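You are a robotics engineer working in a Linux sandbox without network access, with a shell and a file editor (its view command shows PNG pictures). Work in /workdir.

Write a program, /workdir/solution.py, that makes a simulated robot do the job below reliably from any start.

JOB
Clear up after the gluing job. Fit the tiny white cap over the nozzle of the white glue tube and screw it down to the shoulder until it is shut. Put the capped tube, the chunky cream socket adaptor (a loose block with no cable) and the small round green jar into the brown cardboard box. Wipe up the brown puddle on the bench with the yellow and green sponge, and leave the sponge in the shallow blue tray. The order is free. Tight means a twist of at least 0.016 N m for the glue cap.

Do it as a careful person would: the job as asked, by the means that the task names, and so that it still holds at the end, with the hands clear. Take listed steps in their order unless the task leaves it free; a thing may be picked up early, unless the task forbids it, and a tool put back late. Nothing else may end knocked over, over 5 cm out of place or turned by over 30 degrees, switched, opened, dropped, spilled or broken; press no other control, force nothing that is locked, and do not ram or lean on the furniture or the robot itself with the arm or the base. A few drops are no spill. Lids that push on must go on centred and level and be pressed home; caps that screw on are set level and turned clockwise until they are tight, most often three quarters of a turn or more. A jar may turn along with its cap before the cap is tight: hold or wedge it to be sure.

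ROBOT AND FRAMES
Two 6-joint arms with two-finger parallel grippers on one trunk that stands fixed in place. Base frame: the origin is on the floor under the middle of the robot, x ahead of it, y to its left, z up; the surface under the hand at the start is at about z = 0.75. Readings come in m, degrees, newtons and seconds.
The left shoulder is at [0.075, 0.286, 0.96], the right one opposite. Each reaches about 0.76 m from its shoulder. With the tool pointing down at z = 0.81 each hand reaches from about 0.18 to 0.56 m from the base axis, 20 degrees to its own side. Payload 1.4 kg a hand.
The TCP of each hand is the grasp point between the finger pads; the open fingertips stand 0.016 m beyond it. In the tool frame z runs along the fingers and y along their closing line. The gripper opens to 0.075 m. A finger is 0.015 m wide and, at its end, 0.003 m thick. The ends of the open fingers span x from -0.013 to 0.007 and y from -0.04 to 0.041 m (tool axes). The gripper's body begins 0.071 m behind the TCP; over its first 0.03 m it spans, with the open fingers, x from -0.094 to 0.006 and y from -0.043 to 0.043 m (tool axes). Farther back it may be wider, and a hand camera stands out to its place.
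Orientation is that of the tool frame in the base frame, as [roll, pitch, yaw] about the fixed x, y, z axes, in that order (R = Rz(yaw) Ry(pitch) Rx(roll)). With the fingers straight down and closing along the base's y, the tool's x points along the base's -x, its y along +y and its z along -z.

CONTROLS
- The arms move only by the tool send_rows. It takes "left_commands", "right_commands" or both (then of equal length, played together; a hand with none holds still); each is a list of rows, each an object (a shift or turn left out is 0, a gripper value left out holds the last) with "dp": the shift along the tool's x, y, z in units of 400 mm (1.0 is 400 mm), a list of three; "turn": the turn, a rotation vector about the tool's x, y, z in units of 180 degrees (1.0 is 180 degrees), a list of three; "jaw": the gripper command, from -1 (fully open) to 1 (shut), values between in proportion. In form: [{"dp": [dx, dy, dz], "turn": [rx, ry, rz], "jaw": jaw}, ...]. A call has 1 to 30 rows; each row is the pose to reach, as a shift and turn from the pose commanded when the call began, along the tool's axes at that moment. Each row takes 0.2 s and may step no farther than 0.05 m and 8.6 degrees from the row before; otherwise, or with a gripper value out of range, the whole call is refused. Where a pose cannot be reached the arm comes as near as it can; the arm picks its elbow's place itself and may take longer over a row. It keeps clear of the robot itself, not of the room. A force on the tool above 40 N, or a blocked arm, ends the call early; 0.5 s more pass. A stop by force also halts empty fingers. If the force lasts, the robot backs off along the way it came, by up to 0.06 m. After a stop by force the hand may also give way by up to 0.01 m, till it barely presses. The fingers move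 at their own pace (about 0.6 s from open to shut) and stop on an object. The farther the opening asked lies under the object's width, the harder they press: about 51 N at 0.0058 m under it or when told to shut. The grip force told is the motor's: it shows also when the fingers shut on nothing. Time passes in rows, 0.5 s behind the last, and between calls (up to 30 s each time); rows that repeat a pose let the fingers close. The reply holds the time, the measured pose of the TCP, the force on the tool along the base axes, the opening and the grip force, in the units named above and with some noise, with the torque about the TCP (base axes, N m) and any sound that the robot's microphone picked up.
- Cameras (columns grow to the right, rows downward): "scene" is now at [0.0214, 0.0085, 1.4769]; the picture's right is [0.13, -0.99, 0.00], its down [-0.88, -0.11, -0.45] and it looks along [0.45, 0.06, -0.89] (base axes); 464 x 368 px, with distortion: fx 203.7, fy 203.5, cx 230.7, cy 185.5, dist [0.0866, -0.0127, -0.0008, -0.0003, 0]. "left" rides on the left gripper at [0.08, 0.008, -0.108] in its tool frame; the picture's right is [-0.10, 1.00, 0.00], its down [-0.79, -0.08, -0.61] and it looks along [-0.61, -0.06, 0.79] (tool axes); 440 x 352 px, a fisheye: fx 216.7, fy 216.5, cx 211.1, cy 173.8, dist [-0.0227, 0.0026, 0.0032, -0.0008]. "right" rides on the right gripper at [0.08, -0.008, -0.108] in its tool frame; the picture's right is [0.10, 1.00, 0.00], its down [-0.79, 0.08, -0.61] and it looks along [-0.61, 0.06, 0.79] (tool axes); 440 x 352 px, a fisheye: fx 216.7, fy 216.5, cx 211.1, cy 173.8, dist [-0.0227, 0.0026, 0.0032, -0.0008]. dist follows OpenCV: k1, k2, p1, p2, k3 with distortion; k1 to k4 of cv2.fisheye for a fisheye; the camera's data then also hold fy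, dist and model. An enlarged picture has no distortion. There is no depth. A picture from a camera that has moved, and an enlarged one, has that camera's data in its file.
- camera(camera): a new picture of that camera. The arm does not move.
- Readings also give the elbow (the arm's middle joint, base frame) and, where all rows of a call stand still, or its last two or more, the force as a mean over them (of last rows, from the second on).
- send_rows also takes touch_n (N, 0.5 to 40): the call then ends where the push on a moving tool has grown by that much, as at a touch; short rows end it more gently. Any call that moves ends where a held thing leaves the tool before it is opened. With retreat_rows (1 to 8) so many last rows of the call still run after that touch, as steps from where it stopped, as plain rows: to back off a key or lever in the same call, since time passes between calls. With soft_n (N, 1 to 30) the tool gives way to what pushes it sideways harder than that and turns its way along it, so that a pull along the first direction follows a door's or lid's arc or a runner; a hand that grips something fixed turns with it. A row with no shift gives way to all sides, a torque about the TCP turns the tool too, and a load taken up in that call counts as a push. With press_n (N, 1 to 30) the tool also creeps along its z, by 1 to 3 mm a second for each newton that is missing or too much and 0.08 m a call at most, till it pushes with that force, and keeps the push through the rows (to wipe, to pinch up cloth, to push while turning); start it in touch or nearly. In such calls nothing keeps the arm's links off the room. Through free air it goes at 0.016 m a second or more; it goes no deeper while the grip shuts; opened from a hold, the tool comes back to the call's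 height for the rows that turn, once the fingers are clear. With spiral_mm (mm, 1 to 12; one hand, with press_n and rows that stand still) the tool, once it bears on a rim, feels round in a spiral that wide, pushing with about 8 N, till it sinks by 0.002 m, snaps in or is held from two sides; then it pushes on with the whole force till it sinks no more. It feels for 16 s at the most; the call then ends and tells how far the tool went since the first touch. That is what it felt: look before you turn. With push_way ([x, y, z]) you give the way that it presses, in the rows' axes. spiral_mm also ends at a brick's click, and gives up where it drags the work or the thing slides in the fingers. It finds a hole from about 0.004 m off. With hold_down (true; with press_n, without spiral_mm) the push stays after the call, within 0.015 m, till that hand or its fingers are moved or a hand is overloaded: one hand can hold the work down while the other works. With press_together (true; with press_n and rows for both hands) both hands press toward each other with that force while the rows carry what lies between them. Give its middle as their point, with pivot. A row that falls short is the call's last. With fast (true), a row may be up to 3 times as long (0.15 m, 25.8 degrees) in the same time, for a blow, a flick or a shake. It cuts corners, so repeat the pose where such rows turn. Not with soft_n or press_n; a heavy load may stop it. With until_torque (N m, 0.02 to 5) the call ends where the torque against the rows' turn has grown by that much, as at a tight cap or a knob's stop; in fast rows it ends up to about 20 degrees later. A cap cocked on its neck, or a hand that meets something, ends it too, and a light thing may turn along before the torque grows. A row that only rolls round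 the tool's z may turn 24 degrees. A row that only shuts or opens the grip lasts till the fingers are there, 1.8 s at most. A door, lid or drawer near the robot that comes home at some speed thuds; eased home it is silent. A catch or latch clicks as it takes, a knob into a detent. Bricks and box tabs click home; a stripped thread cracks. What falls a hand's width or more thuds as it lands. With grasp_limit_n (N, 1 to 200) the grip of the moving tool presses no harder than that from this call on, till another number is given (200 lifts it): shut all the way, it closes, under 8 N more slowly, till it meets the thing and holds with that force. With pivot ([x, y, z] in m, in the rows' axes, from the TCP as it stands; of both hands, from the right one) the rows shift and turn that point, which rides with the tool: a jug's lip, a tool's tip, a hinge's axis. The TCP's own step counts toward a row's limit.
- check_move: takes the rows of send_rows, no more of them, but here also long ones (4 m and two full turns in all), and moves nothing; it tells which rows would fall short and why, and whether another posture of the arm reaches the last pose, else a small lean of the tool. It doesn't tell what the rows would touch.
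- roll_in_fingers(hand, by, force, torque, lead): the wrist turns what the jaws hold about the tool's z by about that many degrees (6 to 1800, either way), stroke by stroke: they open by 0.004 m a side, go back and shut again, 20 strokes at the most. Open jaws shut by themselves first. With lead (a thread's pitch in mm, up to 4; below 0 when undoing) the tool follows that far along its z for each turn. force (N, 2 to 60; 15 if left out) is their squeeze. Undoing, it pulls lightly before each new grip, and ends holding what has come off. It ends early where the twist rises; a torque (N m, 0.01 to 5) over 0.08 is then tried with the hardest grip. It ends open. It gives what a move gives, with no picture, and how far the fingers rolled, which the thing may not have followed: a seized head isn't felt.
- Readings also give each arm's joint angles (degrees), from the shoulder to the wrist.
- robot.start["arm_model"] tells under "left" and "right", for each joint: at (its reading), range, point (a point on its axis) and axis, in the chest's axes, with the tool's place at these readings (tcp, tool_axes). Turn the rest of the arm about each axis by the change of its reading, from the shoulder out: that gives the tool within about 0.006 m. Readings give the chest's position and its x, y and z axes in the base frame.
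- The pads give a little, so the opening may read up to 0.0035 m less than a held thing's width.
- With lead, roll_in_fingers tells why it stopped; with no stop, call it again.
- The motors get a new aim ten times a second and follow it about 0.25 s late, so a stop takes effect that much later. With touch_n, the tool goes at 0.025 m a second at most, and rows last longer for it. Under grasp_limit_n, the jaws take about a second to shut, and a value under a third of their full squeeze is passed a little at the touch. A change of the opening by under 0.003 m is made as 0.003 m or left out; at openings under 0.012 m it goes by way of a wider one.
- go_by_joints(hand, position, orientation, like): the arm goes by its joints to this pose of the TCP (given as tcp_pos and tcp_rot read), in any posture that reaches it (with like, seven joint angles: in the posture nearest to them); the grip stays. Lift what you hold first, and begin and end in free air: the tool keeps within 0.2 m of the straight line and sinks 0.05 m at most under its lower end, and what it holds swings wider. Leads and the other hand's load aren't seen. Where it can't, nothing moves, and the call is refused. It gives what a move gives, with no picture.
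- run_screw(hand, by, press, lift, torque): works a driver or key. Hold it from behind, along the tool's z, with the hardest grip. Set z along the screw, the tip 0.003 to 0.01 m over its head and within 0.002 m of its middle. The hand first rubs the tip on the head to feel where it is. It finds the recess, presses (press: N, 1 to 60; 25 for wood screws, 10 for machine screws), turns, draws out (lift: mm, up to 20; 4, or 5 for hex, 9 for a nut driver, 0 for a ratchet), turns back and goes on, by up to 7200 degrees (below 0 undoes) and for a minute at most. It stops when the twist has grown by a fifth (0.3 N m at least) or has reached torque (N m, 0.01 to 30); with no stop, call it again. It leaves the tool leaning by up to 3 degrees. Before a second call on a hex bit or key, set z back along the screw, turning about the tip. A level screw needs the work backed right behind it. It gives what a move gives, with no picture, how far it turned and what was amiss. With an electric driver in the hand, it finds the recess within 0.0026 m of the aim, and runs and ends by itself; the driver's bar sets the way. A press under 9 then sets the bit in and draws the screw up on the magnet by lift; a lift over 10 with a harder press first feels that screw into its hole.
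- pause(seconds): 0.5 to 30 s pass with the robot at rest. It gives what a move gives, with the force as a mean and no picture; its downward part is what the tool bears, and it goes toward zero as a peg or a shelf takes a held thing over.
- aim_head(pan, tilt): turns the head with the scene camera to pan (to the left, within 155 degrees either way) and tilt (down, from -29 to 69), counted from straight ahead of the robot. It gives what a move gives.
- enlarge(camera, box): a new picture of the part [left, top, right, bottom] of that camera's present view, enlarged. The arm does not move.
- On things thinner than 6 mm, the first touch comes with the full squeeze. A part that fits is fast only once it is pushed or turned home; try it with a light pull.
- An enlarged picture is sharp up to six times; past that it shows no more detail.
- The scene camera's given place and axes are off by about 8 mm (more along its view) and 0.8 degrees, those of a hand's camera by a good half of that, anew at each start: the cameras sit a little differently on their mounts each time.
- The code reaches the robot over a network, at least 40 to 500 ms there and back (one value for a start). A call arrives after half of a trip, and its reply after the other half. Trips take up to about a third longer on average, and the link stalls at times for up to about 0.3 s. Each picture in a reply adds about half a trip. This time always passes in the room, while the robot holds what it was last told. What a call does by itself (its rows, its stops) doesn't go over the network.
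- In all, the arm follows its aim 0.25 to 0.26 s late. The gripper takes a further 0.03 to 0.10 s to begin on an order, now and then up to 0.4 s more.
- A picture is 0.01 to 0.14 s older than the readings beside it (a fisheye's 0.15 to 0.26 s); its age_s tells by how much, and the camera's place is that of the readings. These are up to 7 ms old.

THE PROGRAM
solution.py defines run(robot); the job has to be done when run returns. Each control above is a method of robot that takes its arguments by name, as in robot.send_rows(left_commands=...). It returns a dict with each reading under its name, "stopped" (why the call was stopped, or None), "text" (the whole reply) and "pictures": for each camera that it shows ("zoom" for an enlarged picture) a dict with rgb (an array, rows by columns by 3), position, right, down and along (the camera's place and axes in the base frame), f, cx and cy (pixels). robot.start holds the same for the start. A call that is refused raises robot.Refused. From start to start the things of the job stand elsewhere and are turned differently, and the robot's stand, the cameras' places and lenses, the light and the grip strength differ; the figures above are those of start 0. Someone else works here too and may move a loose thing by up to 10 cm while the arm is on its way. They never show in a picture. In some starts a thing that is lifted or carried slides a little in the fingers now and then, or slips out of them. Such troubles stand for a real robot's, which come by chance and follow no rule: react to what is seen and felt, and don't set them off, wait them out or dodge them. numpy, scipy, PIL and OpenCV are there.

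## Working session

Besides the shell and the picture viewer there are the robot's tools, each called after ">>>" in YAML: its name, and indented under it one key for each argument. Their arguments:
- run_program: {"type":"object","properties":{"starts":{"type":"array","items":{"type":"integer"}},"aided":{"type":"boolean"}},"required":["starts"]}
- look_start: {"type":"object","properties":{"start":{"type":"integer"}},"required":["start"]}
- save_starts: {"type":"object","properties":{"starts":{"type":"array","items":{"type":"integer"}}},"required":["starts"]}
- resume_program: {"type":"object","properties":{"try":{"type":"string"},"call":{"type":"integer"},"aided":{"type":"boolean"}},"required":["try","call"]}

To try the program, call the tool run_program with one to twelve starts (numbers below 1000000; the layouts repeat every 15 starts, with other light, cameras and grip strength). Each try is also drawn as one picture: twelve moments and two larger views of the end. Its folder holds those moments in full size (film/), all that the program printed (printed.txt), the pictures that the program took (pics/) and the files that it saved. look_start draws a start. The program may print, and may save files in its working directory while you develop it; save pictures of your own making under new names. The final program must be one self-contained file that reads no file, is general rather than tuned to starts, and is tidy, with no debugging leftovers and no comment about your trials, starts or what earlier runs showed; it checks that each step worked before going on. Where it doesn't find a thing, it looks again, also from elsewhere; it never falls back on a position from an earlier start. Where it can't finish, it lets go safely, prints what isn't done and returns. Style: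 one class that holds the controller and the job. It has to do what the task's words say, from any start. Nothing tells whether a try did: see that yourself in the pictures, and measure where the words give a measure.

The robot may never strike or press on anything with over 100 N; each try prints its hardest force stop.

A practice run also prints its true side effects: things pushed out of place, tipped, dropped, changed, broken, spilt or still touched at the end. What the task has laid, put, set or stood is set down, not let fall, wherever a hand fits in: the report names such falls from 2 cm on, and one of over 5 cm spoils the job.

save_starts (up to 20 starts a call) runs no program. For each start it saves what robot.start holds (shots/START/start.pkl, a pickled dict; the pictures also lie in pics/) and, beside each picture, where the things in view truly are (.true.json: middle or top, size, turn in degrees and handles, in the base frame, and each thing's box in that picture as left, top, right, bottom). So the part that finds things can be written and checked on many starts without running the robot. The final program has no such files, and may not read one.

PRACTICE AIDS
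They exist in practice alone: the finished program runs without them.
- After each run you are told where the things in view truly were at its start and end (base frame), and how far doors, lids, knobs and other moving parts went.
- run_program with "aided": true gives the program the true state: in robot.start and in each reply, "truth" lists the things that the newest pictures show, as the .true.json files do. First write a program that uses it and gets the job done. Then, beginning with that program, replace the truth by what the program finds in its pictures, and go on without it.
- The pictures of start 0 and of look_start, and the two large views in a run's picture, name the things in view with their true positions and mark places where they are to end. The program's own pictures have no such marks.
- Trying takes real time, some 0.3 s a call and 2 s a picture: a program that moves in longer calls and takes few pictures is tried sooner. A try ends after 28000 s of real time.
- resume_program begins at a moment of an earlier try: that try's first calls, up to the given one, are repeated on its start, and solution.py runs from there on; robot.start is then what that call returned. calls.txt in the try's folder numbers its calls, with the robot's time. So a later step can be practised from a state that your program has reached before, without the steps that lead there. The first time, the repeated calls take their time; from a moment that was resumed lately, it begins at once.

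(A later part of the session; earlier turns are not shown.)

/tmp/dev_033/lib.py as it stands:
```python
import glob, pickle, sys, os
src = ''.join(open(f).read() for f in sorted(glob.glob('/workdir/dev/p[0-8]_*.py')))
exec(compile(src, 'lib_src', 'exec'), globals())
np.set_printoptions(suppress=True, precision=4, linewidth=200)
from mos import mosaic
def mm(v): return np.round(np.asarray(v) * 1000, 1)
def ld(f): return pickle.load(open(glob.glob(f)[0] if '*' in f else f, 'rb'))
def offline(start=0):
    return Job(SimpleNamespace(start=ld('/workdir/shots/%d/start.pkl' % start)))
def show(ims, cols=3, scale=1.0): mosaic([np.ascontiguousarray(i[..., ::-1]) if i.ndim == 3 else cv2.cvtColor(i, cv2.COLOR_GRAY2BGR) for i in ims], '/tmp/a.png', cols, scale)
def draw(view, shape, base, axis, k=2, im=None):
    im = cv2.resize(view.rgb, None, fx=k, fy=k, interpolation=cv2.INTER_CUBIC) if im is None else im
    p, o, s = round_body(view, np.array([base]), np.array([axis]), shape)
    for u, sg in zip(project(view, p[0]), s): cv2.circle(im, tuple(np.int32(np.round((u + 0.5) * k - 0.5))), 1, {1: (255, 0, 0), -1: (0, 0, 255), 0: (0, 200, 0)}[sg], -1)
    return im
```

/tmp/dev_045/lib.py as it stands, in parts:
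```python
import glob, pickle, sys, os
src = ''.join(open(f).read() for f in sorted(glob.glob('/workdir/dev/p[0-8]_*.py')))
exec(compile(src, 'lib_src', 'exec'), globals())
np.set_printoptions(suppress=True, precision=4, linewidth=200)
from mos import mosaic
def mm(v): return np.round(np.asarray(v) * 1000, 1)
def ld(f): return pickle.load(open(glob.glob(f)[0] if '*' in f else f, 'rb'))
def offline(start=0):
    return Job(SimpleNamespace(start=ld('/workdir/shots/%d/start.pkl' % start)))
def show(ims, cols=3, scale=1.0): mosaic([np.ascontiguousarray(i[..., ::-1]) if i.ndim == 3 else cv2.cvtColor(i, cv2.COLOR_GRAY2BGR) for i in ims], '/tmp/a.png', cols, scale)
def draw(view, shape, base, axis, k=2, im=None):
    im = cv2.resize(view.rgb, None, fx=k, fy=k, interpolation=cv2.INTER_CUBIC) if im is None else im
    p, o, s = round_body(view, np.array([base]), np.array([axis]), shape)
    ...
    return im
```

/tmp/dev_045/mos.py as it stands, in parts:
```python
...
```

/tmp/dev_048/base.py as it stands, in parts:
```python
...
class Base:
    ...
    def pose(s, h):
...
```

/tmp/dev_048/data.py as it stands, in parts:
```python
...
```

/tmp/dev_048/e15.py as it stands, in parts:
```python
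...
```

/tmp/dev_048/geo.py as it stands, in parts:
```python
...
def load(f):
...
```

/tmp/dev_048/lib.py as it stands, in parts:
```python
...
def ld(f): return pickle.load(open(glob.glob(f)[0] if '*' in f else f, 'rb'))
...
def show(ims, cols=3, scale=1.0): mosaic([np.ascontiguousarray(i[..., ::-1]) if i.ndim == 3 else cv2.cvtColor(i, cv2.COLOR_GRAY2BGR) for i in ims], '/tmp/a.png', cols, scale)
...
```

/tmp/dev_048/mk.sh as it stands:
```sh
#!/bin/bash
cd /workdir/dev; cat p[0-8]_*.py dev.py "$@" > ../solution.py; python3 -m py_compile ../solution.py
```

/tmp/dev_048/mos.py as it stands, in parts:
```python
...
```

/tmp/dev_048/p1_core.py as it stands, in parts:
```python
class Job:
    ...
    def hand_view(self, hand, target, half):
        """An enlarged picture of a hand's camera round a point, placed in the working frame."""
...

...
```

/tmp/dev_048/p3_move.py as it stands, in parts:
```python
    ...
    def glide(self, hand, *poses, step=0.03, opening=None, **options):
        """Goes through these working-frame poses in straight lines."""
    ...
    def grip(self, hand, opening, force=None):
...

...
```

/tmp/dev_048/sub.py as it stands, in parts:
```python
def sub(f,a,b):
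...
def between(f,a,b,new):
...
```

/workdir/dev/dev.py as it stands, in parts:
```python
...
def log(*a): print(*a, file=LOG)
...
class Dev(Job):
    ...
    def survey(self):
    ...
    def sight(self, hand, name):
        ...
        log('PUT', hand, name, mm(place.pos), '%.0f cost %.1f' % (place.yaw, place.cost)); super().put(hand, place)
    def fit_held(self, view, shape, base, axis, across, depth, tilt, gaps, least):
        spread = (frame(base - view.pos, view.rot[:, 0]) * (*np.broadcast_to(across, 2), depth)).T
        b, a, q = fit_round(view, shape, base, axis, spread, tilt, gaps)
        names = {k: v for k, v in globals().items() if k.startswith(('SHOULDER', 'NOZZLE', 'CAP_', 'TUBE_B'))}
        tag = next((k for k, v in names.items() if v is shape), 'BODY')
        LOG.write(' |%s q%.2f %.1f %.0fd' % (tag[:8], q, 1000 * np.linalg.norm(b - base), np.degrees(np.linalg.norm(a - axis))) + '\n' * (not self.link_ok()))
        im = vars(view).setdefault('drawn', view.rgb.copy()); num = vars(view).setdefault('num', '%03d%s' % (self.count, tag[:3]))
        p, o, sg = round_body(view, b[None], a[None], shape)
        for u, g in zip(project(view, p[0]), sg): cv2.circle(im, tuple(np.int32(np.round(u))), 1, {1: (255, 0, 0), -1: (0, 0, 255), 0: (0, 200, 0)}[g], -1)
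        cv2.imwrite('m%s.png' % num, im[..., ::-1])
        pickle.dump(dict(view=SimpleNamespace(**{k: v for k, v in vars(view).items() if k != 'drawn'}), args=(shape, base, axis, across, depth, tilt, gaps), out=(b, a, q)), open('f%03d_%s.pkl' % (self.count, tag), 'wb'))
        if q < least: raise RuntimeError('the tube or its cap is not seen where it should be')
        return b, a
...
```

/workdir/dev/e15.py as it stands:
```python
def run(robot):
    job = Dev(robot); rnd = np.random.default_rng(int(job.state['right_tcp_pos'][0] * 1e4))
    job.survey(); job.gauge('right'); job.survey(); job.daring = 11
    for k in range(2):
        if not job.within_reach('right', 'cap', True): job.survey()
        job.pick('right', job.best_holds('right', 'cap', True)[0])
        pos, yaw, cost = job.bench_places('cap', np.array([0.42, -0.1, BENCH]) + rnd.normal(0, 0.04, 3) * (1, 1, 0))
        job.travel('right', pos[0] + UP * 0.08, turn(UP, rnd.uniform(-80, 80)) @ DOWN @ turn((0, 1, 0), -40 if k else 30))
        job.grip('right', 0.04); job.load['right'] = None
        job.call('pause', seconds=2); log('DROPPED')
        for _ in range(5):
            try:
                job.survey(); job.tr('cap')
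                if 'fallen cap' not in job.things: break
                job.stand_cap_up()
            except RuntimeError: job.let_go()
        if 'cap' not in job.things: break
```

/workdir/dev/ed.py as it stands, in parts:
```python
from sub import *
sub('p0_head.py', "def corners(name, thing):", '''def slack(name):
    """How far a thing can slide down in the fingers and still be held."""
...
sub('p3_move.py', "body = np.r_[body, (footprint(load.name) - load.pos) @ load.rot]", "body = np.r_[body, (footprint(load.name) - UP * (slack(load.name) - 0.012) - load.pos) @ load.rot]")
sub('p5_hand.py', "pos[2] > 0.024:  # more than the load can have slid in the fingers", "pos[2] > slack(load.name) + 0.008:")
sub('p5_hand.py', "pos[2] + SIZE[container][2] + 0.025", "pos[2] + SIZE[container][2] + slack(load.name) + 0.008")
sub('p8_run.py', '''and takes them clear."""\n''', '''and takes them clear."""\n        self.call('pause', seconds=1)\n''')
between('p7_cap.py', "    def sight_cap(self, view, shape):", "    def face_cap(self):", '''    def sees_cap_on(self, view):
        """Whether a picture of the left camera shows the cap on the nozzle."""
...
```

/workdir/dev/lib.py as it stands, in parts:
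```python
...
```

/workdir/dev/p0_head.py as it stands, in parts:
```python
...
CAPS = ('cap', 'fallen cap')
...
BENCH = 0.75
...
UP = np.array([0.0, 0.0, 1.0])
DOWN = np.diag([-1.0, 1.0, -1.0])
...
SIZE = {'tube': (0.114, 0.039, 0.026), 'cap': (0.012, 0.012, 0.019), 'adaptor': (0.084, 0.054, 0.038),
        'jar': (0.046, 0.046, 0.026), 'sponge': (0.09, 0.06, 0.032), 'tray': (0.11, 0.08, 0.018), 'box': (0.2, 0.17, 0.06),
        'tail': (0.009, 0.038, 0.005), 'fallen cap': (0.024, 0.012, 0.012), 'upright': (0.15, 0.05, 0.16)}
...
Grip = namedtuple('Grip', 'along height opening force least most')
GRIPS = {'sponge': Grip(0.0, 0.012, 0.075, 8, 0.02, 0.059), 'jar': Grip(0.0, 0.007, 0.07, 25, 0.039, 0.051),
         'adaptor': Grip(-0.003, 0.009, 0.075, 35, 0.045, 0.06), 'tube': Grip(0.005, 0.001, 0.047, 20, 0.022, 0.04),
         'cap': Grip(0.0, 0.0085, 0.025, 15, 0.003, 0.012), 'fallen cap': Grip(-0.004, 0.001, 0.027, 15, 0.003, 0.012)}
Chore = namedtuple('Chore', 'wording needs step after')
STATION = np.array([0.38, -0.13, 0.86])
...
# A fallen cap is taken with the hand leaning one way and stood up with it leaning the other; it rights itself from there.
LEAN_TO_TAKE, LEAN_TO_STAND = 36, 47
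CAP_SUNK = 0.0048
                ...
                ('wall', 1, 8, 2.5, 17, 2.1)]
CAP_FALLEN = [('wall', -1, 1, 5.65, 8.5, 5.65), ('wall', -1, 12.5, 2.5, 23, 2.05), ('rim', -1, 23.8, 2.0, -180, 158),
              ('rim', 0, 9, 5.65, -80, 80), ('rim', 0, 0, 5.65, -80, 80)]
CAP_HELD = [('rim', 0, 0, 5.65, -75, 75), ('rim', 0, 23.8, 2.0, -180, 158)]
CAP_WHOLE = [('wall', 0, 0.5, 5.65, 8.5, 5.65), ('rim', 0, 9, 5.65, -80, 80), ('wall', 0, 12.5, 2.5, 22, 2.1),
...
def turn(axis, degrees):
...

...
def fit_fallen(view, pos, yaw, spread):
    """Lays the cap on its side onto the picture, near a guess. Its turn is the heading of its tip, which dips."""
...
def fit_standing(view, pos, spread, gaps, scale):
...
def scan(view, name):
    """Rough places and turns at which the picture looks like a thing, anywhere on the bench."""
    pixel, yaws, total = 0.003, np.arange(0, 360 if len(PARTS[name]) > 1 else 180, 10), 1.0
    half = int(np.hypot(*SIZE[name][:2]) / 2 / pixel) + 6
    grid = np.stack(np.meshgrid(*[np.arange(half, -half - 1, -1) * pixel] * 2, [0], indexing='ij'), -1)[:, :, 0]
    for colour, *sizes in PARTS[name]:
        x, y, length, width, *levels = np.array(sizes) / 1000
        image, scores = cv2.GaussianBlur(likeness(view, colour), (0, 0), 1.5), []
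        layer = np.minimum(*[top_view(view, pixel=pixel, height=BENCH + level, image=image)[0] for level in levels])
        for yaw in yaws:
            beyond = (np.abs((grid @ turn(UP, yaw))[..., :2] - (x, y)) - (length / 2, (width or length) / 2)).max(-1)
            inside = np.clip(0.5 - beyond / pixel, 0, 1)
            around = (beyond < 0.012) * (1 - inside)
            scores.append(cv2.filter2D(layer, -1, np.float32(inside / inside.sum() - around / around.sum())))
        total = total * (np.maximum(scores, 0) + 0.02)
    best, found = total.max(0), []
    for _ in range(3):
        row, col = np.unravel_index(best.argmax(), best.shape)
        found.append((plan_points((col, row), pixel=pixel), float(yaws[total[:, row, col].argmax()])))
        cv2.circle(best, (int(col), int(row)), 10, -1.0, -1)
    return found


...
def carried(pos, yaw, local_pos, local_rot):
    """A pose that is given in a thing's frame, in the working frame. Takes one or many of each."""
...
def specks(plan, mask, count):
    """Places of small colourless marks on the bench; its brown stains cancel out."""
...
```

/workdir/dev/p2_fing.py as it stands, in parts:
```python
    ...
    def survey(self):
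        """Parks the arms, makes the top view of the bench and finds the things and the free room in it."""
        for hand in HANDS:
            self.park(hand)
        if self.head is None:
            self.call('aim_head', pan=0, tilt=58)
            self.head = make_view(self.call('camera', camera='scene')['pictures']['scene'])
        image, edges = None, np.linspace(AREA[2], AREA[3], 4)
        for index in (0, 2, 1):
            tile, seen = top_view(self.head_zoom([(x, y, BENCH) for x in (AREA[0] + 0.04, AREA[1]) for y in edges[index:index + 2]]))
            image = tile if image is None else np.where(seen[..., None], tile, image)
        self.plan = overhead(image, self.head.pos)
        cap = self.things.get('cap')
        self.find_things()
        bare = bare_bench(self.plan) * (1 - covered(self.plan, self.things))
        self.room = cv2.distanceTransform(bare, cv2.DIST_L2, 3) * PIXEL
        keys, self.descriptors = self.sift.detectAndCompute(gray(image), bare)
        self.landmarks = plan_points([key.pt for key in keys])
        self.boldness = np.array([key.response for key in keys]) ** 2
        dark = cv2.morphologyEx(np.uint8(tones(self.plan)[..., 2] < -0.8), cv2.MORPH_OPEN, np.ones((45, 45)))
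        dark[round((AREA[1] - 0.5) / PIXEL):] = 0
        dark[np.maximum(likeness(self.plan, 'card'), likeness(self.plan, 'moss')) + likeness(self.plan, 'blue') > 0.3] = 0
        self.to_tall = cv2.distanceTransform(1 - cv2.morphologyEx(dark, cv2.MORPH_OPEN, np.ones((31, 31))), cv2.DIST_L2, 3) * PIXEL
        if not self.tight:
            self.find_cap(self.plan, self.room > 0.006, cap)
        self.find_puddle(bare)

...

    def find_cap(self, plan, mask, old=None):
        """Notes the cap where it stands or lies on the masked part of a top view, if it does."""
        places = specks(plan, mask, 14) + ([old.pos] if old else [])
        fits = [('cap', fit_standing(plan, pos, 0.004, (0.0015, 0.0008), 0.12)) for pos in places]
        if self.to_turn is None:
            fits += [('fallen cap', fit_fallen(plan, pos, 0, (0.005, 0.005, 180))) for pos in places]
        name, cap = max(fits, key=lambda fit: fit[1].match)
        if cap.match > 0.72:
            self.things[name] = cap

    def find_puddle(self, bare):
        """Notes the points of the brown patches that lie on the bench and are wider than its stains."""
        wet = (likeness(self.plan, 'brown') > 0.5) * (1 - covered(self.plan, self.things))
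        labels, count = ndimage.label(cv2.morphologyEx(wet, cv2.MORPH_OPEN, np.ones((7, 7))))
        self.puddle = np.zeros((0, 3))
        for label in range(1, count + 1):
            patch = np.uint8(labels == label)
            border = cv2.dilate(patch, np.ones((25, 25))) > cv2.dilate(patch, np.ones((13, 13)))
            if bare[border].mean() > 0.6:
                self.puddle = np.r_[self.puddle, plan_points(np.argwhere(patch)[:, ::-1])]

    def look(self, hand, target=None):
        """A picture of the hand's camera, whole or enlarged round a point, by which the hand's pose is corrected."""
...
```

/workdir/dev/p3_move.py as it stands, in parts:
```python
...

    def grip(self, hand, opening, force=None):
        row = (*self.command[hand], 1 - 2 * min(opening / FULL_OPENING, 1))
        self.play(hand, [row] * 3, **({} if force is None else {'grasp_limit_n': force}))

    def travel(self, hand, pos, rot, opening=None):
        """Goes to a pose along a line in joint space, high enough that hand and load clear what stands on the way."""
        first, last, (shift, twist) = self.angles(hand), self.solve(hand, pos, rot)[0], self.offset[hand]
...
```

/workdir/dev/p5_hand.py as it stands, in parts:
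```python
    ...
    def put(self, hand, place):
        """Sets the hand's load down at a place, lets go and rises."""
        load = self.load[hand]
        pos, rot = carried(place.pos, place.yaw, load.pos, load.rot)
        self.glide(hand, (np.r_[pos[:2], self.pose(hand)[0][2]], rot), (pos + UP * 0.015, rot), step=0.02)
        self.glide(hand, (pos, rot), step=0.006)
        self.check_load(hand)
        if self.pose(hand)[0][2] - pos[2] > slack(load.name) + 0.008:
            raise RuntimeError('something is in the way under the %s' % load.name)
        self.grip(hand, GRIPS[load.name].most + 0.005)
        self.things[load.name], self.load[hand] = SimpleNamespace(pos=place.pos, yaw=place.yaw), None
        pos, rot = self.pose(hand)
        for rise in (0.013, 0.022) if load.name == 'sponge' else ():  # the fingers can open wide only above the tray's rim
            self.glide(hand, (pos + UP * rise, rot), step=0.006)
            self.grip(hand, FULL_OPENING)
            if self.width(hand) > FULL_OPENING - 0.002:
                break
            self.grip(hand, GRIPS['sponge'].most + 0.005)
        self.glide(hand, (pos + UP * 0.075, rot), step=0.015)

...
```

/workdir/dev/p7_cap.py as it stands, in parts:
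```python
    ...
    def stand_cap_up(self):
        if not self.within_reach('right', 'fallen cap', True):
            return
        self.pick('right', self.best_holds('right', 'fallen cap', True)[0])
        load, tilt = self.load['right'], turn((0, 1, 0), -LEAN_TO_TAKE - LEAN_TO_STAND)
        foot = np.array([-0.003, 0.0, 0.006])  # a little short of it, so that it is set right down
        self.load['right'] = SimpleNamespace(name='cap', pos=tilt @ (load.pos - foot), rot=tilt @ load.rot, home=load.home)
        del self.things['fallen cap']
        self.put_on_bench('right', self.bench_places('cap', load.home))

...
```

```bash
cd /workdir/dev; cat > q.py <<'E'
from sub import *
between('p0_head.py', "CAP_FALLEN = ", "CAP_HELD = ", """CAP_FALLEN = [('wall', -1, 1, 5.65, 8.5, 5.65), ('wall', -1, 12.5, 2.5, 23, 2.05), ('rim', 0, 9, 5.65, -80, 80),
              ('rim', 0, 0, 5.65, -80, 80)]
""")
between('p2_fing.py', "    def find_cap(", "    def find_puddle", '''    def find_cap(self, plan, mask, guesses=()):
        """Notes the cap where it stands or lies on the masked part of a top view, if it does."""
        places = [*specks(plan, mask, 14), *guesses]
        fits = [('cap', fit_standing(plan, pos, 0.004, (0.0015, 0.0008), 0.12)) for pos in places]
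        if self.to_turn is None:
            fits += [('fallen cap', fit_fallen(plan, pos, 0, (0.005, 0.005, 180))) for pos in places]
            for name, cap in fits[len(places):]:  # it cannot have rolled far from where it is worked on
                cap.match -= 0.05 + 0.4 * max(np.linalg.norm(cap.pos - STATION) - 0.25, 0)
        name, cap = max(fits, key=lambda fit: fit[1].match)
        if cap.match > 0.72:
            self.things[name] = cap

''')
sub('p2_fing.py', "        cap = self.things.get('cap')\n", "        caps = [self.things[name].pos for name in CAPS if name in self.things]\n")
sub('p2_fing.py', "self.room > 0.006, cap)", "self.room > 0.006, caps)")
sub('p0_head.py', "LEAN_TO_STAND = 36, 47", "LEAN_TO_STAND = 38, 51")
sub('p7_cap.py', "        foot = np.array([-0.003, 0.0, 0.006])  # a little short of it, so that it is set right down\n", "        foot = np.array([-0.009, 0.0, 0.006])\n")
sub('p5_hand.py', "        self.grip(hand, GRIPS[load.name].most + 0.005)\n        self.things", "        self.grip(hand, GRIPS[load.name].opening if load.name in CAPS else GRIPS[load.name].most + 0.005)\n        self.things")
sub('dev.py', "    def fit_held(", """    def grip(self, hand, opening, force=None):
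        watch = self.load[hand] and self.load[hand].name == 'cap' and opening > 0.01 and 'upright' not in self.things
        if watch: cv2.imwrite('w%03d.png' % self.count, self.hand_view(hand, self.pose(hand)[0] + self.pose(hand)[1][:, 2] * 0.012, 45).rgb[..., ::-1])
        super().grip(hand, opening, force)
        if watch: cv2.imwrite('w%03d.png' % self.count, self.hand_view(hand, self.pose(hand)[0] + self.pose(hand)[1][:, 2] * 0.012, 45).rgb[..., ::-1])
    def fit_held(""")
sub('e15.py', "np.array([0.42, -0.1, BENCH]) + rnd.normal(0, 0.04, 3)", "np.array([0.44, -0.13, BENCH]) + rnd.normal(0, 0.02, 3)")
sub('e15.py', "pos[0] + UP * 0.08, turn(UP, rnd.uniform(-80, 80)) @ DOWN @ turn((0, 1, 0), -40 if k else 30))", "pos[0] + UP * 0.05, turn(UP, rnd.uniform(-90, 90)) @ DOWN @ turn((0, 1, 0), -45))")
sub('e15.py', "range(2):", "range(3):")
E
python3 q.py; ./mk.sh e15.py; cat > cs.sh <<'E'
cd /workdir/runs; for d in $1*; do echo == $d; sed -n '/DROPPED/,$p' $d/log.txt | grep -E '^(SURVEY|PICK|PUT|SETB|DROP)' | sed -E 's/SURVEY.* (cap|fal) ([^ ]+ [^ ]+ [^ ]+).*/[\1 \2]/; s/SURVEY.*/[none]/; s/PICK (.).*t (fallen|cap).*cost ([^ ]+).*/\1:\2(\3)/; s/PUT .*t (fallen|cap).*cost ([^ ]+).*/put \1(\2)/' | tr '\n' ' '; echo; done
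E
```

```text
(no output)
```

>>> run_program:
  starts: [1,2,5]
  aided: true

```text
start 1: the program ran to its end; ended at 538 s after 281 calls; force stops 0; side effects: sponge was laid on the spill, not wiped over it; picture: runs/050_start1/film.png
truly, at the start (base frame, m): screen glue tube middle [0.5, -0.108, 0.796], turned 89.0 degrees; box for repaired phones middle [0.427, 0.289, 0.78], turned 19.0 degrees; cream socket adaptor middle [0.5, -0.114, 0.769], turned 90.0 degrees; flux jar middle [0.52, 0.02, 0.762], turned 90.0 degrees; sponge middle [0.352, -0.317, 0.766]; parts tray top [0.42, -0.443, 0.751], turned 147.0 degrees; parts tray middle [0.42, -0.443, 0.759], turned 149.0 degrees; green flux lid middle [0.52, 0.02, 0.771], turned 90.0 degrees; hot air heat knob middle [0.569, -0.452, 0.808], turned to -0.0 degrees (shut -120.0, open 120.0); yellow screwdriver middle [0.613, -0.228, 0.756], turned 87.0 degrees; hot air station plug middle [0.61, 0.15, 0.783], turned 90.0 degrees; red screwdriver middle [0.636, -0.238, 0.756], turned 98.0 degrees; hot air station middle [0.645, -0.466, 0.817], turned -90.0 degrees; hot air station flex middle [0.613, -0.082, 0.757]; charging hub plug middle [0.61, 0.247, 0.783], turned 90.0 degrees
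truly, at the end (base frame, m): screen glue tube middle [0.5, -0.108, 0.796], turned 89.0 degrees; box for repaired phones middle [0.427, 0.289, 0.78], turned 19.0 degrees; cream socket adaptor middle [0.5, -0.114, 0.769], turned 90.0 degrees; flux jar middle [0.52, 0.02, 0.762], turned 90.0 degrees; sponge middle [0.352, -0.317, 0.766]; parts tray top [0.42, -0.443, 0.751], turned 147.0 degrees; glue cap middle [0.408, -0.104, 0.754], turned -132.0 degrees; green flux lid middle [0.52, 0.02, 0.771], turned 90.0 degrees; hot air station flex middle [0.613, -0.082, 0.757]; yellow screwdriver middle [0.613, -0.228, 0.756], turned 87.0 degrees; grey phone battery middle [0.645, 0.0, 0.753], turned 172.0 degrees; blue phone battery middle [0.705, -0.025, 0.753], turned -160.0 degrees; hot air station plug middle [0.61, 0.15, 0.783], turned 90.0 degrees; parts tray middle [0.42, -0.443, 0.759], turned 149.0 degrees; hot air heat knob middle [0.569, -0.452, 0.808], turned to -0.0 degrees (shut -120.0, open 120.0); charging hub plug middle [0.61, 0.247, 0.783], turned 90.0 degrees
truly, parts that move: hot air heat knob turns from -120 (shut) to 120 (open) degrees: -0 at the start, -0 to -0 on the way, -0 at the end; hot air switch turns from 12 (shut) to -12 (open) degrees: 12 at the start, 12 to 12 on the way, 12 at the end

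start 2: the program ran to its end; ended at 601 s after 336 calls; force stops 0; side effects: sponge was laid on the spill, not wiped over it; picture: runs/050_start2/film.png
truly, at the start (base frame, m): screen glue tube middle [0.5, -0.058, 0.796], turned 89.0 degrees; box for repaired phones middle [0.44, 0.312, 0.78], turned 7.0 degrees; cream socket adaptor middle [0.5, -0.064, 0.769], turned 90.0 degrees; flux jar middle [0.52, 0.07, 0.762], turned 90.0 degrees; sponge middle [0.408, -0.319, 0.766]; parts tray top [0.52, -0.29, 0.751], turned 88.0 degrees; green flux lid middle [0.52, 0.07, 0.771], turned 90.0 degrees; parts tray middle [0.52, -0.29, 0.759], turned 90.0 degrees; yellow screwdriver middle [0.613, -0.178, 0.756], turned 87.0 degrees; hot air heat knob middle [0.569, -0.402, 0.808], turned to -0.0 degrees (shut -120.0, open 120.0); hot air station flex middle [0.613, -0.032, 0.757]; red screwdriver middle [0.636, -0.188, 0.756], turned 98.0 degrees; hot air station plug middle [0.61, 0.2, 0.783], turned 90.0 degrees; grey phone battery middle [0.645, 0.05, 0.753], turned 172.0 degrees
truly, at the end (base frame, m): screen glue tube middle [0.5, -0.058, 0.796], turned 89.0 degrees; box for repaired phones middle [0.44, 0.312, 0.78], turned 7.0 degrees; cream socket adaptor middle [0.5, -0.064, 0.769], turned 90.0 degrees; flux jar middle [0.52, 0.07, 0.762], turned 90.0 degrees; sponge middle [0.408, -0.319, 0.766]; parts tray top [0.52, -0.29, 0.751], turned 88.0 degrees; hot air heat knob middle [0.569, -0.402, 0.808], turned to -0.0 degrees (shut -120.0, open 120.0); soldering station plug middle [0.61, 0.491, 0.783], turned 90.0 degrees; black phone charger middle [0.61, 0.394, 0.792], turned 90.0 degrees; parts tray middle [0.52,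 -0.29, 0.759], turned 90.0 degrees
truly, parts that move: hot air heat knob turns from -120 (shut) to 120 (open) degrees: -0 at the start, -0 to -0 on the way, -0 at the end; hot air switch turns from 12 (shut) to -12 (open) degrees: 12 at the start, 12 to 12 on the way, 12 at the end

start 5: the program crashed; ended at 416 s after 210 calls; force stops 0; side effects: sponge was laid on the spill, not wiped over it; picture: runs/050_start5/film.png
truly, at the start (base frame, m): screen glue tube middle [0.5, -0.058, 0.796], turned 89.0 degrees; box for repaired phones middle [0.391, 0.372, 0.78], turned 174.0 degrees; cream socket adaptor middle [0.5, -0.064, 0.769], turned 90.0 degrees; flux jar middle [0.52, 0.07, 0.762], turned 90.0 degrees; sponge middle [0.353, -0.268, 0.766]; parts tray top [0.476, -0.4, 0.751], turned -28.0 degrees; green flux lid middle [0.52, 0.07, 0.771], turned 90.0 degrees; parts tray middle [0.476, -0.4, 0.759], turned -26.0 degrees; yellow screwdriver middle [0.613, -0.178, 0.756], turned 87.0 degrees; hot air heat knob middle [0.569, -0.402, 0.808], turned to -0.0 degrees (shut -120.0, open 120.0); hot air station plug middle [0.61, 0.2, 0.783], turned 90.0 degrees; red screwdriver middle [0.636, -0.188, 0.756], turned 98.0 degrees; hot air station flex middle [0.613, -0.032, 0.757]
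truly, at the end (base frame, m): screen glue tube middle [0.5, -0.058, 0.796], turned 89.0 degrees; box for repaired phones middle [0.391, 0.372, 0.78], turned 174.0 degrees; cream socket adaptor middle [0.5, -0.064, 0.769], turned 90.0 degrees; flux jar middle [0.52, 0.07, 0.762], turned 90.0 degrees; sponge middle [0.353, -0.268, 0.766]; parts tray top [0.476, -0.4, 0.751], turned -28.0 degrees; glue cap middle [0.404, -0.055, 0.754], turned 43.0 degrees; green flux lid middle [0.52, 0.07, 0.771], turned 90.0 degrees; hot air station flex middle [0.613, -0.032, 0.757]; yellow screwdriver middle [0.613, -0.178, 0.756], turned 87.0 degrees; grey phone battery middle [0.645, 0.05, 0.753], turned 172.0 degrees; red screwdriver middle [0.636, -0.188, 0.756], turned 98.0 degrees; blue phone battery middle [0.705, 0.025, 0.753], turned -160.0 degrees; hot air station plug middle [0.61, 0.2, 0.783], turned 90.0 degrees; board brush middle [0.725, -0.17, 0.758], turned 94.0 degrees; parts tray middle [0.476, -0.4, 0.759], turned -26.0 degrees
truly, parts that move: hot air heat knob turns from -120 (shut) to 120 (open) degrees: -0 at the start, -0 to -0 on the way, -0 at the end; hot air switch turns from 12 (shut) to -12 (open) degrees: 12 at the start, 12 to 12 on the way, 12 at the end
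Traceback (most recent call last):
  File "solution.py", line 1596, in run
    job.pick('right', job.best_holds('right', 'cap', True)[0])
    ~~~~~~~~^^^^^^^^^^^^^^^^^^^^^^^^^^^^^^^^^^^^^^^^^^^^^^^^^^
  File "solution.py", line 1530, in pick
    log('PICK', hand, hold.name, 'cost %.1f' % hold.cost, 'z', hold.rot[:, 2].round(2), 'x', hold.rot[:, 0].round(2)); super().pick(hand, hold); self.tr(hold.name)
                                                                                                                       ~~~~~~~~~~~~^^^^^^^^^^^^
  File "solution.py", line 1043, in pick
    thing = self.sight(hand, name)
  File "solution.py", line 1524, in sight
    old = self.things[name]; t = super().sight(hand, name)
                                 ~~~~~~~~~~~~~^^^^^^^^^^^^
  File "solution.py", line 1029, in sight
    raise RuntimeError('the %s is not where it was' % name)
RuntimeError: the cap is not where it was
```

```bash
cd /workdir/dev; bash cs.sh 050; python3 - <<'E'
from lib import *
fs = sorted(glob.glob('/workdir/runs/050*/w*.png'))[:24]
show([cv2.resize(cv2.imread(f)[..., ::-1], (200, 200)) for f in fs], 6)
E
```

```text
== 050_start1
DROPPED [fal 427,-118 189 q0.88] r:fallen(1.4) put fallen(0.7) [fal 421,-100 280 q0.91] r:fallen(2.0) put cap(0.1) [cap 422,-97 0 q0.85] r:cap(0.0) DROPPED [fal 418,-97 267 q0.97] r:fallen(0.3) put cap(0.1) [fal 423,-112 267 q0.94] r:fallen(0.3) put cap(0.1) [fal 415,-119 194 q0.92] r:fallen(1.3) SETBACK #230 ['stand_cap_up', 'within_reach', 'pick', 'pick', 'sight', 'sight'] the fallen cap is not where it was [fal 415,-119 194 q0.93] r:fallen(1.3) SETBACK #248 ['stand_cap_up', 'within_reach', 'pick', 'pick', 'sight', 'sight'] the fallen cap is not where it was [fal 414,-119 193 q0.93] r:fallen(1.3) put fallen(0.7) 
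== 050_start2
DROPPED [fal 456,-121 267 q0.97] r:fallen(1.3) put fallen(0.9) [fal 416,-54 124 q0.90] r:fallen(0.3) put cap(0.2) [fal 413,-71 243 q0.97] r:fallen(1.3) put fallen(0.7) [fal 399,-41 105 q0.86] r:fallen(0.6) put fallen(0.6) [fal 400,-38 118 q0.83] r:fallen(0.3) put cap(0.1) r:cap(0.0) DROPPED [fal 451,-142 38 q0.96] r:fallen(2.4) SETBACK #258 ['stand_cap_up', 'within_reach', 'pick', 'pick', 'sight', 'sight'] the fallen cap is not where it was [fal 451,-143 39 q0.94] r:fallen(2.3) SETBACK #276 ['stand_cap_up', 'within_reach', 'pick', 'pick', 'sight', 'sight'] the fallen cap is not where it was [fal 451,-142 38 q0.95] r:fallen(2.4) SETBACK #294 ['stand_cap_up', 'within_reach', 'pick', 'pick', 'sight', 'sight'] the fallen cap is not where it was [fal 451,-142 39 q0.94] r:fallen(2.4) SETBACK #312 ['stand_cap_up', 'within_reach', 'pick', 'pick', 'sight', 'sight'] the fallen cap is not where it was [fal 451,-143 39 q0.95] r:fallen(2.3) SETBACK #330 ['stand_cap_up', 'within_reach', 'pick', 'pick', 'sight', 'sight'] the fallen cap is not where it was 
== 050_start5
DROPPED [fal 442,-92 157 q0.96] l:fallen(9.7) SETBACK #75 ['stand_cap_up', 'within_reach', 'pick', 'pick', 'sight', 'sight'] the fallen cap is not where it was [fal 442,-92 155 q0.97] r:fallen(6.4) put cap(0.2) [fal 413,-98 176 q0.89] l:fallen(2.1) put fallen(0.7) [fal 396,-75 110 q0.87] r:fallen(0.6) put fallen(0.6) [fal 398,-78 116 q0.88] r:fallen(0.3) put cap(0.1) r:cap(0.0) 
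```

View /tmp/a.png

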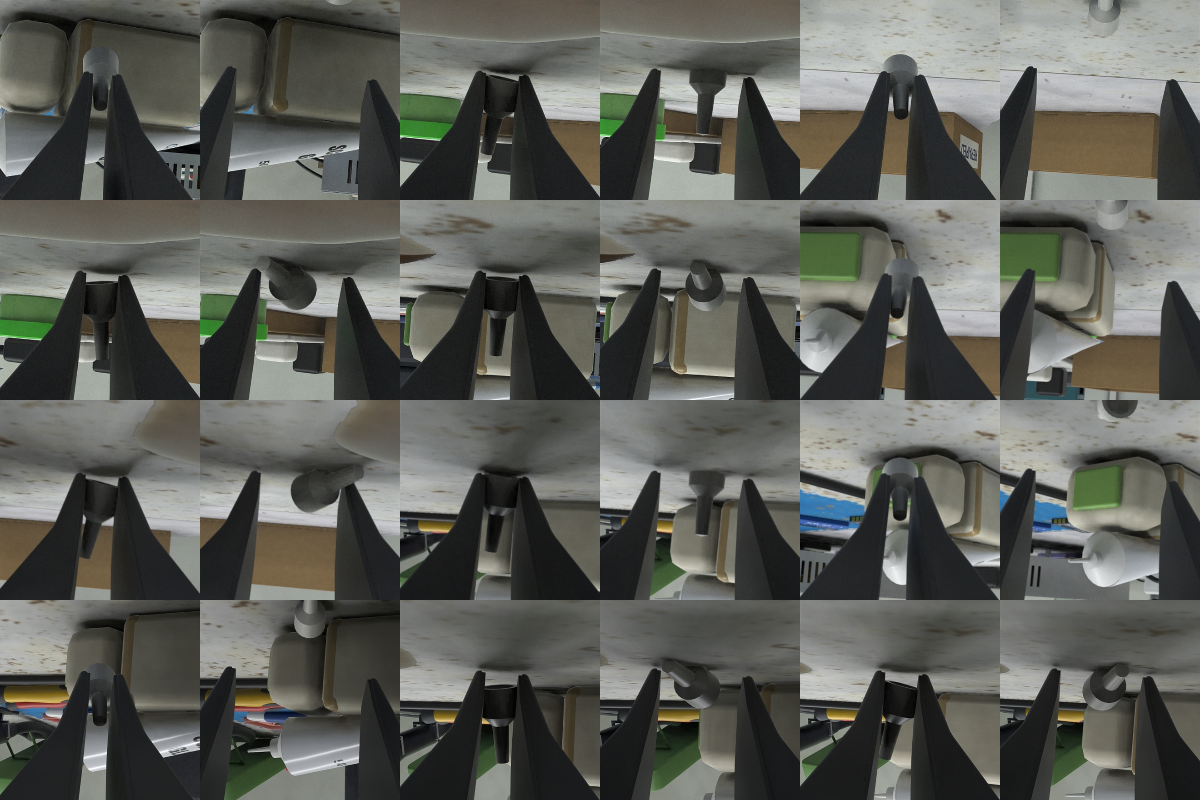

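```bash
cd /workdir/dev; grep -B9 -m2 SETBACK ../runs/050_start2/log.txt | grep -E 'PICK|sight|reg' | cut -c1-110 | head -5; cat > q.py <<'E'
from sub import *
sub('p0_head.py', "'fallen cap': Grip(-0.004, 0.001", "'fallen cap': Grip(0.007, 0.001")
sub('p7_cap.py', "        foot = np.array([-0.009, 0.0, 0.006])\n", "        foot = np.array([-0.004, 0.0, 0.006])  # a little short of it, so that it is set right down\n")
sub('p5_hand.py', """        thing = self.sight(hand, name)
        pos, rot = carried(thing.pos, thing.yaw, hold.pos, hold.rot)
        self.glide(hand, (pos + UP * (SIZE[name][2] + 0.003)""", """        if name == 'fallen cap':  # from this close the fingers hide it
            self.look(hand, thing.pos)
        else:
            thing = self.sight(hand, name)
        pos, rot = carried(thing.pos, thing.yaw, hold.pos, hold.rot)
        self.glide(hand, (pos + UP * (SIZE[name][2] + 0.003)""")
sub('dev.py', "and opening > 0.01 and 'upright'", "and opening == 0.025 and 'upright'")
sub('e15.py', "        if 'cap' not in job.things: break\n", "        if 'cap' not in job.things or _ == 4: break\n")
E
python3 q.py; ./mk.sh e15.py
```

```text
PICK right fallen cap cost 2.4 z [ 0.41  0.   -0.91] x [-0.91  0.   -0.41]
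  reg right 108 [-5.8 11.2  1.4] change [-0.2  0.7  1.1] [-0.1  0.1 -0.1]
  sight fallen cap [ 0.1 -0.   0. ] -0.6 q0.90
  reg right 54 [-5.6 11.   1.5] change [ 0.2 -0.2  0.1] [-0.  0. -0.]
SETBACK #258 ['stand_cap_up', 'within_reach', 'pick', 'pick', 'sight', 'sight'] the fallen cap is not where it
```

>>> run_program:
  starts: [1,2,5]
  aided: true

```text
start 1: the program ran to its end; ended at 369 s after 188 calls; force stops 0; side effects: sponge was laid on the spill, not wiped over it; picture: runs/051_start1/film.png
truly, at the start (base frame, m): screen glue tube middle [0.5, -0.108, 0.796], turned 89.0 degrees; box for repaired phones middle [0.427, 0.289, 0.78], turned 19.0 degrees; cream socket adaptor middle [0.5, -0.114, 0.769], turned 90.0 degrees; flux jar middle [0.52, 0.02, 0.762], turned 90.0 degrees; sponge middle [0.352, -0.317, 0.766]; parts tray top [0.42, -0.443, 0.751], turned 147.0 degrees; parts tray middle [0.42, -0.443, 0.759], turned 149.0 degrees; green flux lid middle [0.52, 0.02, 0.771], turned 90.0 degrees; hot air heat knob middle [0.569, -0.452, 0.808], turned to -0.0 degrees (shut -120.0, open 120.0); yellow screwdriver middle [0.613, -0.228, 0.756], turned 87.0 degrees; hot air station plug middle [0.61, 0.15, 0.783], turned 90.0 degrees; red screwdriver middle [0.636, -0.238, 0.756], turned 98.0 degrees; hot air station middle [0.645, -0.466, 0.817], turned -90.0 degrees; hot air station flex middle [0.613, -0.082, 0.757]; charging hub plug middle [0.61, 0.247, 0.783], turned 90.0 degrees
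truly, at the end (base frame, m): screen glue tube middle [0.5, -0.108, 0.796], turned 89.0 degrees; box for repaired phones middle [0.427, 0.289, 0.78], turned 19.0 degrees; cream socket adaptor middle [0.5, -0.114, 0.769], turned 90.0 degrees; flux jar middle [0.52, 0.02, 0.762], turned 90.0 degrees; sponge middle [0.352, -0.317, 0.766]; parts tray top [0.42, -0.443, 0.751], turned 147.0 degrees; parts tray middle [0.42, -0.443, 0.759], turned 149.0 degrees; hot air heat knob middle [0.569, -0.452, 0.808], turned to -0.0 degrees (shut -120.0, open 120.0); glue cap middle [0.561, -0.498, 0.754], turned 151.0 degrees; soldering station plug middle [0.61, 0.441, 0.783], turned 90.0 degrees
truly, parts that move: hot air heat knob turns from -120 (shut) to 120 (open) degrees: -0 at the start, -0 to -0 on the way, -0 at the end; hot air switch turns from 12 (shut) to -12 (open) degrees: 12 at the start, 12 to 12 on the way, 12 at the end

start 2: the program ran to its end; ended at 331 s after 181 calls; force stops 0; side effects: sponge was laid on the spill, not wiped over it; picture: runs/051_start2/film.png
truly, at the start (base frame, m): screen glue tube middle [0.5, -0.058, 0.796], turned 89.0 degrees; box for repaired phones middle [0.44, 0.312, 0.78], turned 7.0 degrees; cream socket adaptor middle [0.5, -0.064, 0.769], turned 90.0 degrees; flux jar middle [0.52, 0.07, 0.762], turned 90.0 degrees; sponge middle [0.408, -0.319, 0.766]; parts tray top [0.52, -0.29, 0.751], turned 88.0 degrees; green flux lid middle [0.52, 0.07, 0.771], turned 90.0 degrees; parts tray middle [0.52, -0.29, 0.759], turned 90.0 degrees; yellow screwdriver middle [0.613, -0.178, 0.756], turned 87.0 degrees; hot air heat knob middle [0.569, -0.402, 0.808], turned to -0.0 degrees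 (shut -120.0, open 120.0); hot air station flex middle [0.613, -0.032, 0.757]; red screwdriver middle [0.636, -0.188, 0.756], turned 98.0 degrees; hot air station plug middle [0.61, 0.2, 0.783], turned 90.0 degrees; grey phone battery middle [0.645, 0.05, 0.753], turned 172.0 degrees
truly, at the end (base frame, m): screen glue tube middle [0.5, -0.058, 0.796], turned 89.0 degrees; box for repaired phones middle [0.44, 0.312, 0.78], turned 7.0 degrees; cream socket adaptor middle [0.5, -0.064, 0.769], turned 90.0 degrees; flux jar middle [0.52, 0.07, 0.762], turned 90.0 degrees; sponge middle [0.408, -0.319, 0.766]; parts tray top [0.52, -0.29, 0.751], turned 88.0 degrees; hot air heat knob middle [0.569, -0.402, 0.808], turned to -0.0 degrees (shut -120.0, open 120.0); soldering station plug middle [0.61, 0.491, 0.783], turned 90.0 degrees; black phone charger middle [0.61, 0.394, 0.792], turned 90.0 degrees; parts tray middle [0.52, -0.29, 0.759], turned 90.0 degrees
truly, parts that move: hot air heat knob turns from -120 (shut) to 120 (open) degrees: -0 at the start, -0 to -0 on the way, -0 at the end; hot air switch turns from 12 (shut) to -12 (open) degrees: 12 at the start, 12 to 12 on the way, 12 at the end

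start 5: the program ran to its end; ended at 155 s after 79 calls; force stops 0; side effects: sponge was laid on the spill, not wiped over it; picture: runs/051_start5/film.png
truly, at the start (base frame, m): screen glue tube middle [0.5, -0.058, 0.796], turned 89.0 degrees; box for repaired phones middle [0.391, 0.372, 0.78], turned 174.0 degrees; cream socket adaptor middle [0.5, -0.064, 0.769], turned 90.0 degrees; flux jar middle [0.52, 0.07, 0.762], turned 90.0 degrees; sponge middle [0.353, -0.268, 0.766]; parts tray top [0.476, -0.4, 0.751], turned -28.0 degrees; green flux lid middle [0.52, 0.07, 0.771], turned 90.0 degrees; parts tray middle [0.476, -0.4, 0.759], turned -26.0 degrees; yellow screwdriver middle [0.613, -0.178, 0.756], turned 87.0 degrees; hot air heat knob middle [0.569, -0.402, 0.808], turned to -0.0 degrees (shut -120.0, open 120.0); hot air station plug middle [0.61, 0.2, 0.783], turned 90.0 degrees; red screwdriver middle [0.636, -0.188, 0.756], turned 98.0 degrees; hot air station flex middle [0.613, -0.032, 0.757]
truly, at the end (base frame, m): screen glue tube middle [0.5, -0.058, 0.796], turned 89.0 degrees; box for repaired phones middle [0.391, 0.372, 0.78], turned 174.0 degrees; cream socket adaptor middle [0.5, -0.064, 0.769], turned 90.0 degrees; flux jar middle [0.52, 0.07, 0.762], turned 90.0 degrees; sponge middle [0.353, -0.268, 0.766]; parts tray top [0.476, -0.4, 0.751], turned -28.0 degrees; parts tray middle [0.476, -0.4, 0.759], turned -26.0 degrees; hot air heat knob middle [0.569, -0.402, 0.808], turned to -0.0 degrees (shut -120.0, open 120.0); soldering station plug middle [0.61, 0.491, 0.783], turned 90.0 degrees; black phone charger middle [0.61, 0.394, 0.792], turned 90.0 degrees
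truly, parts that move: hot air heat knob turns from -120 (shut) to 120 (open) degrees: -0 at the start, -0 to -0 on the way, -0 at the end; hot air switch turns from 12 (shut) to -12 (open) degrees: 12 at the start, 12 to 12 on the way, 12 at the end
```

```bash
cd /workdir/dev; bash cs.sh 051; python3 - <<'E'
from lib import *
fs = sorted(glob.glob('/workdir/runs/051*/w*.png'))[:18]
show([cv2.resize(cv2.imread(f)[::-1, ::-1, ::-1], (200, 200)) for f in fs], 6)
E
```

```text
== 051_start1
DROPPED [fal 431,-122 184 q0.90] r:fallen(1.3) put fallen(0.7) [fal 441,-120 125 q0.91] r:fallen(0.3) SETBACK #102 ['stand_cap_up', 'pick', 'pick'] the fingers have missed the fallen cap [fal 454,-132 123 q0.89] r:fallen(0.3) SETBACK #127 ['stand_cap_up', 'pick', 'pick'] the fingers have missed the fallen cap [fal 497,-215 107 q0.87] r:fallen(0.8) put fallen(0.8) [fal 463,-242 121 q0.90] r:fallen(0.3) SETBACK #181 ['stand_cap_up', 'pick', 'pick'] the fingers have missed the fallen cap 
== 051_start2
DROPPED [fal 454,-128 241 q0.96] r:fallen(2.9) SETBACK #74 ['stand_cap_up', 'within_reach', 'pick', 'pick'] the fingers have missed the fallen cap [fal 450,-119 262 q0.91] r:fallen(1.5) put fallen(0.8) [fal 443,-183 125 q0.92] r:fallen(0.3) SETBACK #128 ['stand_cap_up', 'pick', 'pick'] the fingers have missed the fallen cap [fal 452,-191 127 q0.91] r:fallen(0.3) SETBACK #151 ['stand_cap_up', 'pick', 'pick', 'grip', 'grip', 'play'] the right hand stopped: stopped in row 1 (right hand): the held thing left t [fal 458,-195 128 q0.86] r:fallen(0.3) SETBACK #174 ['stand_cap_up', 'pick', 'pick'] the fingers have missed the fallen cap 
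== 051_start5
DROPPED [cap 417,-90 0 q0.86] r:cap(0.0) DROPPED [none] Traceback (most recent call last):
  File "<stdin>", line 3, in <module>
  File "/workdir/dev/lib.py", line 10, in show
    def show(ims, cols=3, scale=1.0): mosaic([np.ascontiguousarray(i[..., ::-1]) if i.ndim == 3 else cv2.cvtColor(i, cv2.COLOR_GRAY2BGR) for i in ims], '/tmp/a.png', cols, scale)
                                      ~~~~~~^^^^^^^^^^^^^^^^^^^^^^^^^^^^^^^^^^^^^^^^^^^^^^^^^^^^^^^^^^^^^^^^^^^^^^^^^^^^^^^^^^^^^^^^^^^^^^^^^^^^^^^^^^^^^^^^^^^^^^^^^^^^^^^^^^^^^^
  File "/workdir/dev/mos.py", line 5, in mosaic
    H=max(i.shape[0] for i in ims); W=max(i.shape[1] for i in ims)
ValueError: max() iterable argument is empty
```

View /tmp/a.png

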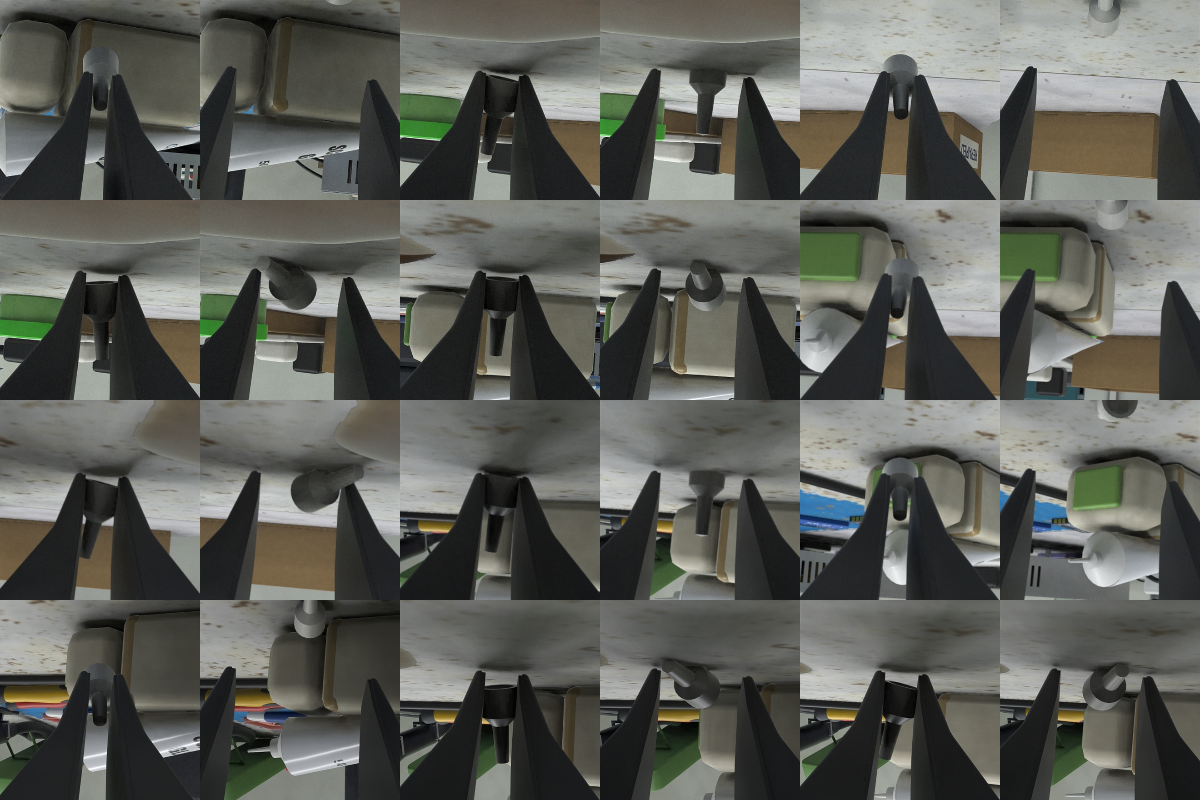

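```bash
cd /workdir/dev; tail -2 ../runs/051_start5/log.txt | cut -c1-220; cat > q.py <<'E'
from sub import *
sub('p0_head.py', "'fallen cap': Grip(0.007, 0.001", "'fallen cap': Grip(-0.0022, 0.001")
sub('p7_cap.py', "np.array([-0.004, 0.0, 0.006])", "np.array([-0.002, 0.0, 0.006])")
E
python3 q.py; ./mk.sh e15.py; python3 - <<'E'
from data import *
s = ld(sorted(glob.glob('/workdir/runs/051_start5/k*survey.pkl'))[-1]); cv2.imwrite('/tmp/b.png', s['plan'][130:550, 550:1100, ::-1])
E
```

```text
SURVEY #79 15s tub 487,-81^ 270 q0.82 jar 509,50 -8 q0.87 box 384,350 174 q0.85 spo 341,-282 23 q0.94 tra 462,-416 154 q0.81 ada 487,-81 270 q0.00 wet 5021 packed []
  truth cap [0.481, -0.115, 0.754] yaw -97.0 tilt 101 [0.745, 0.763]
```

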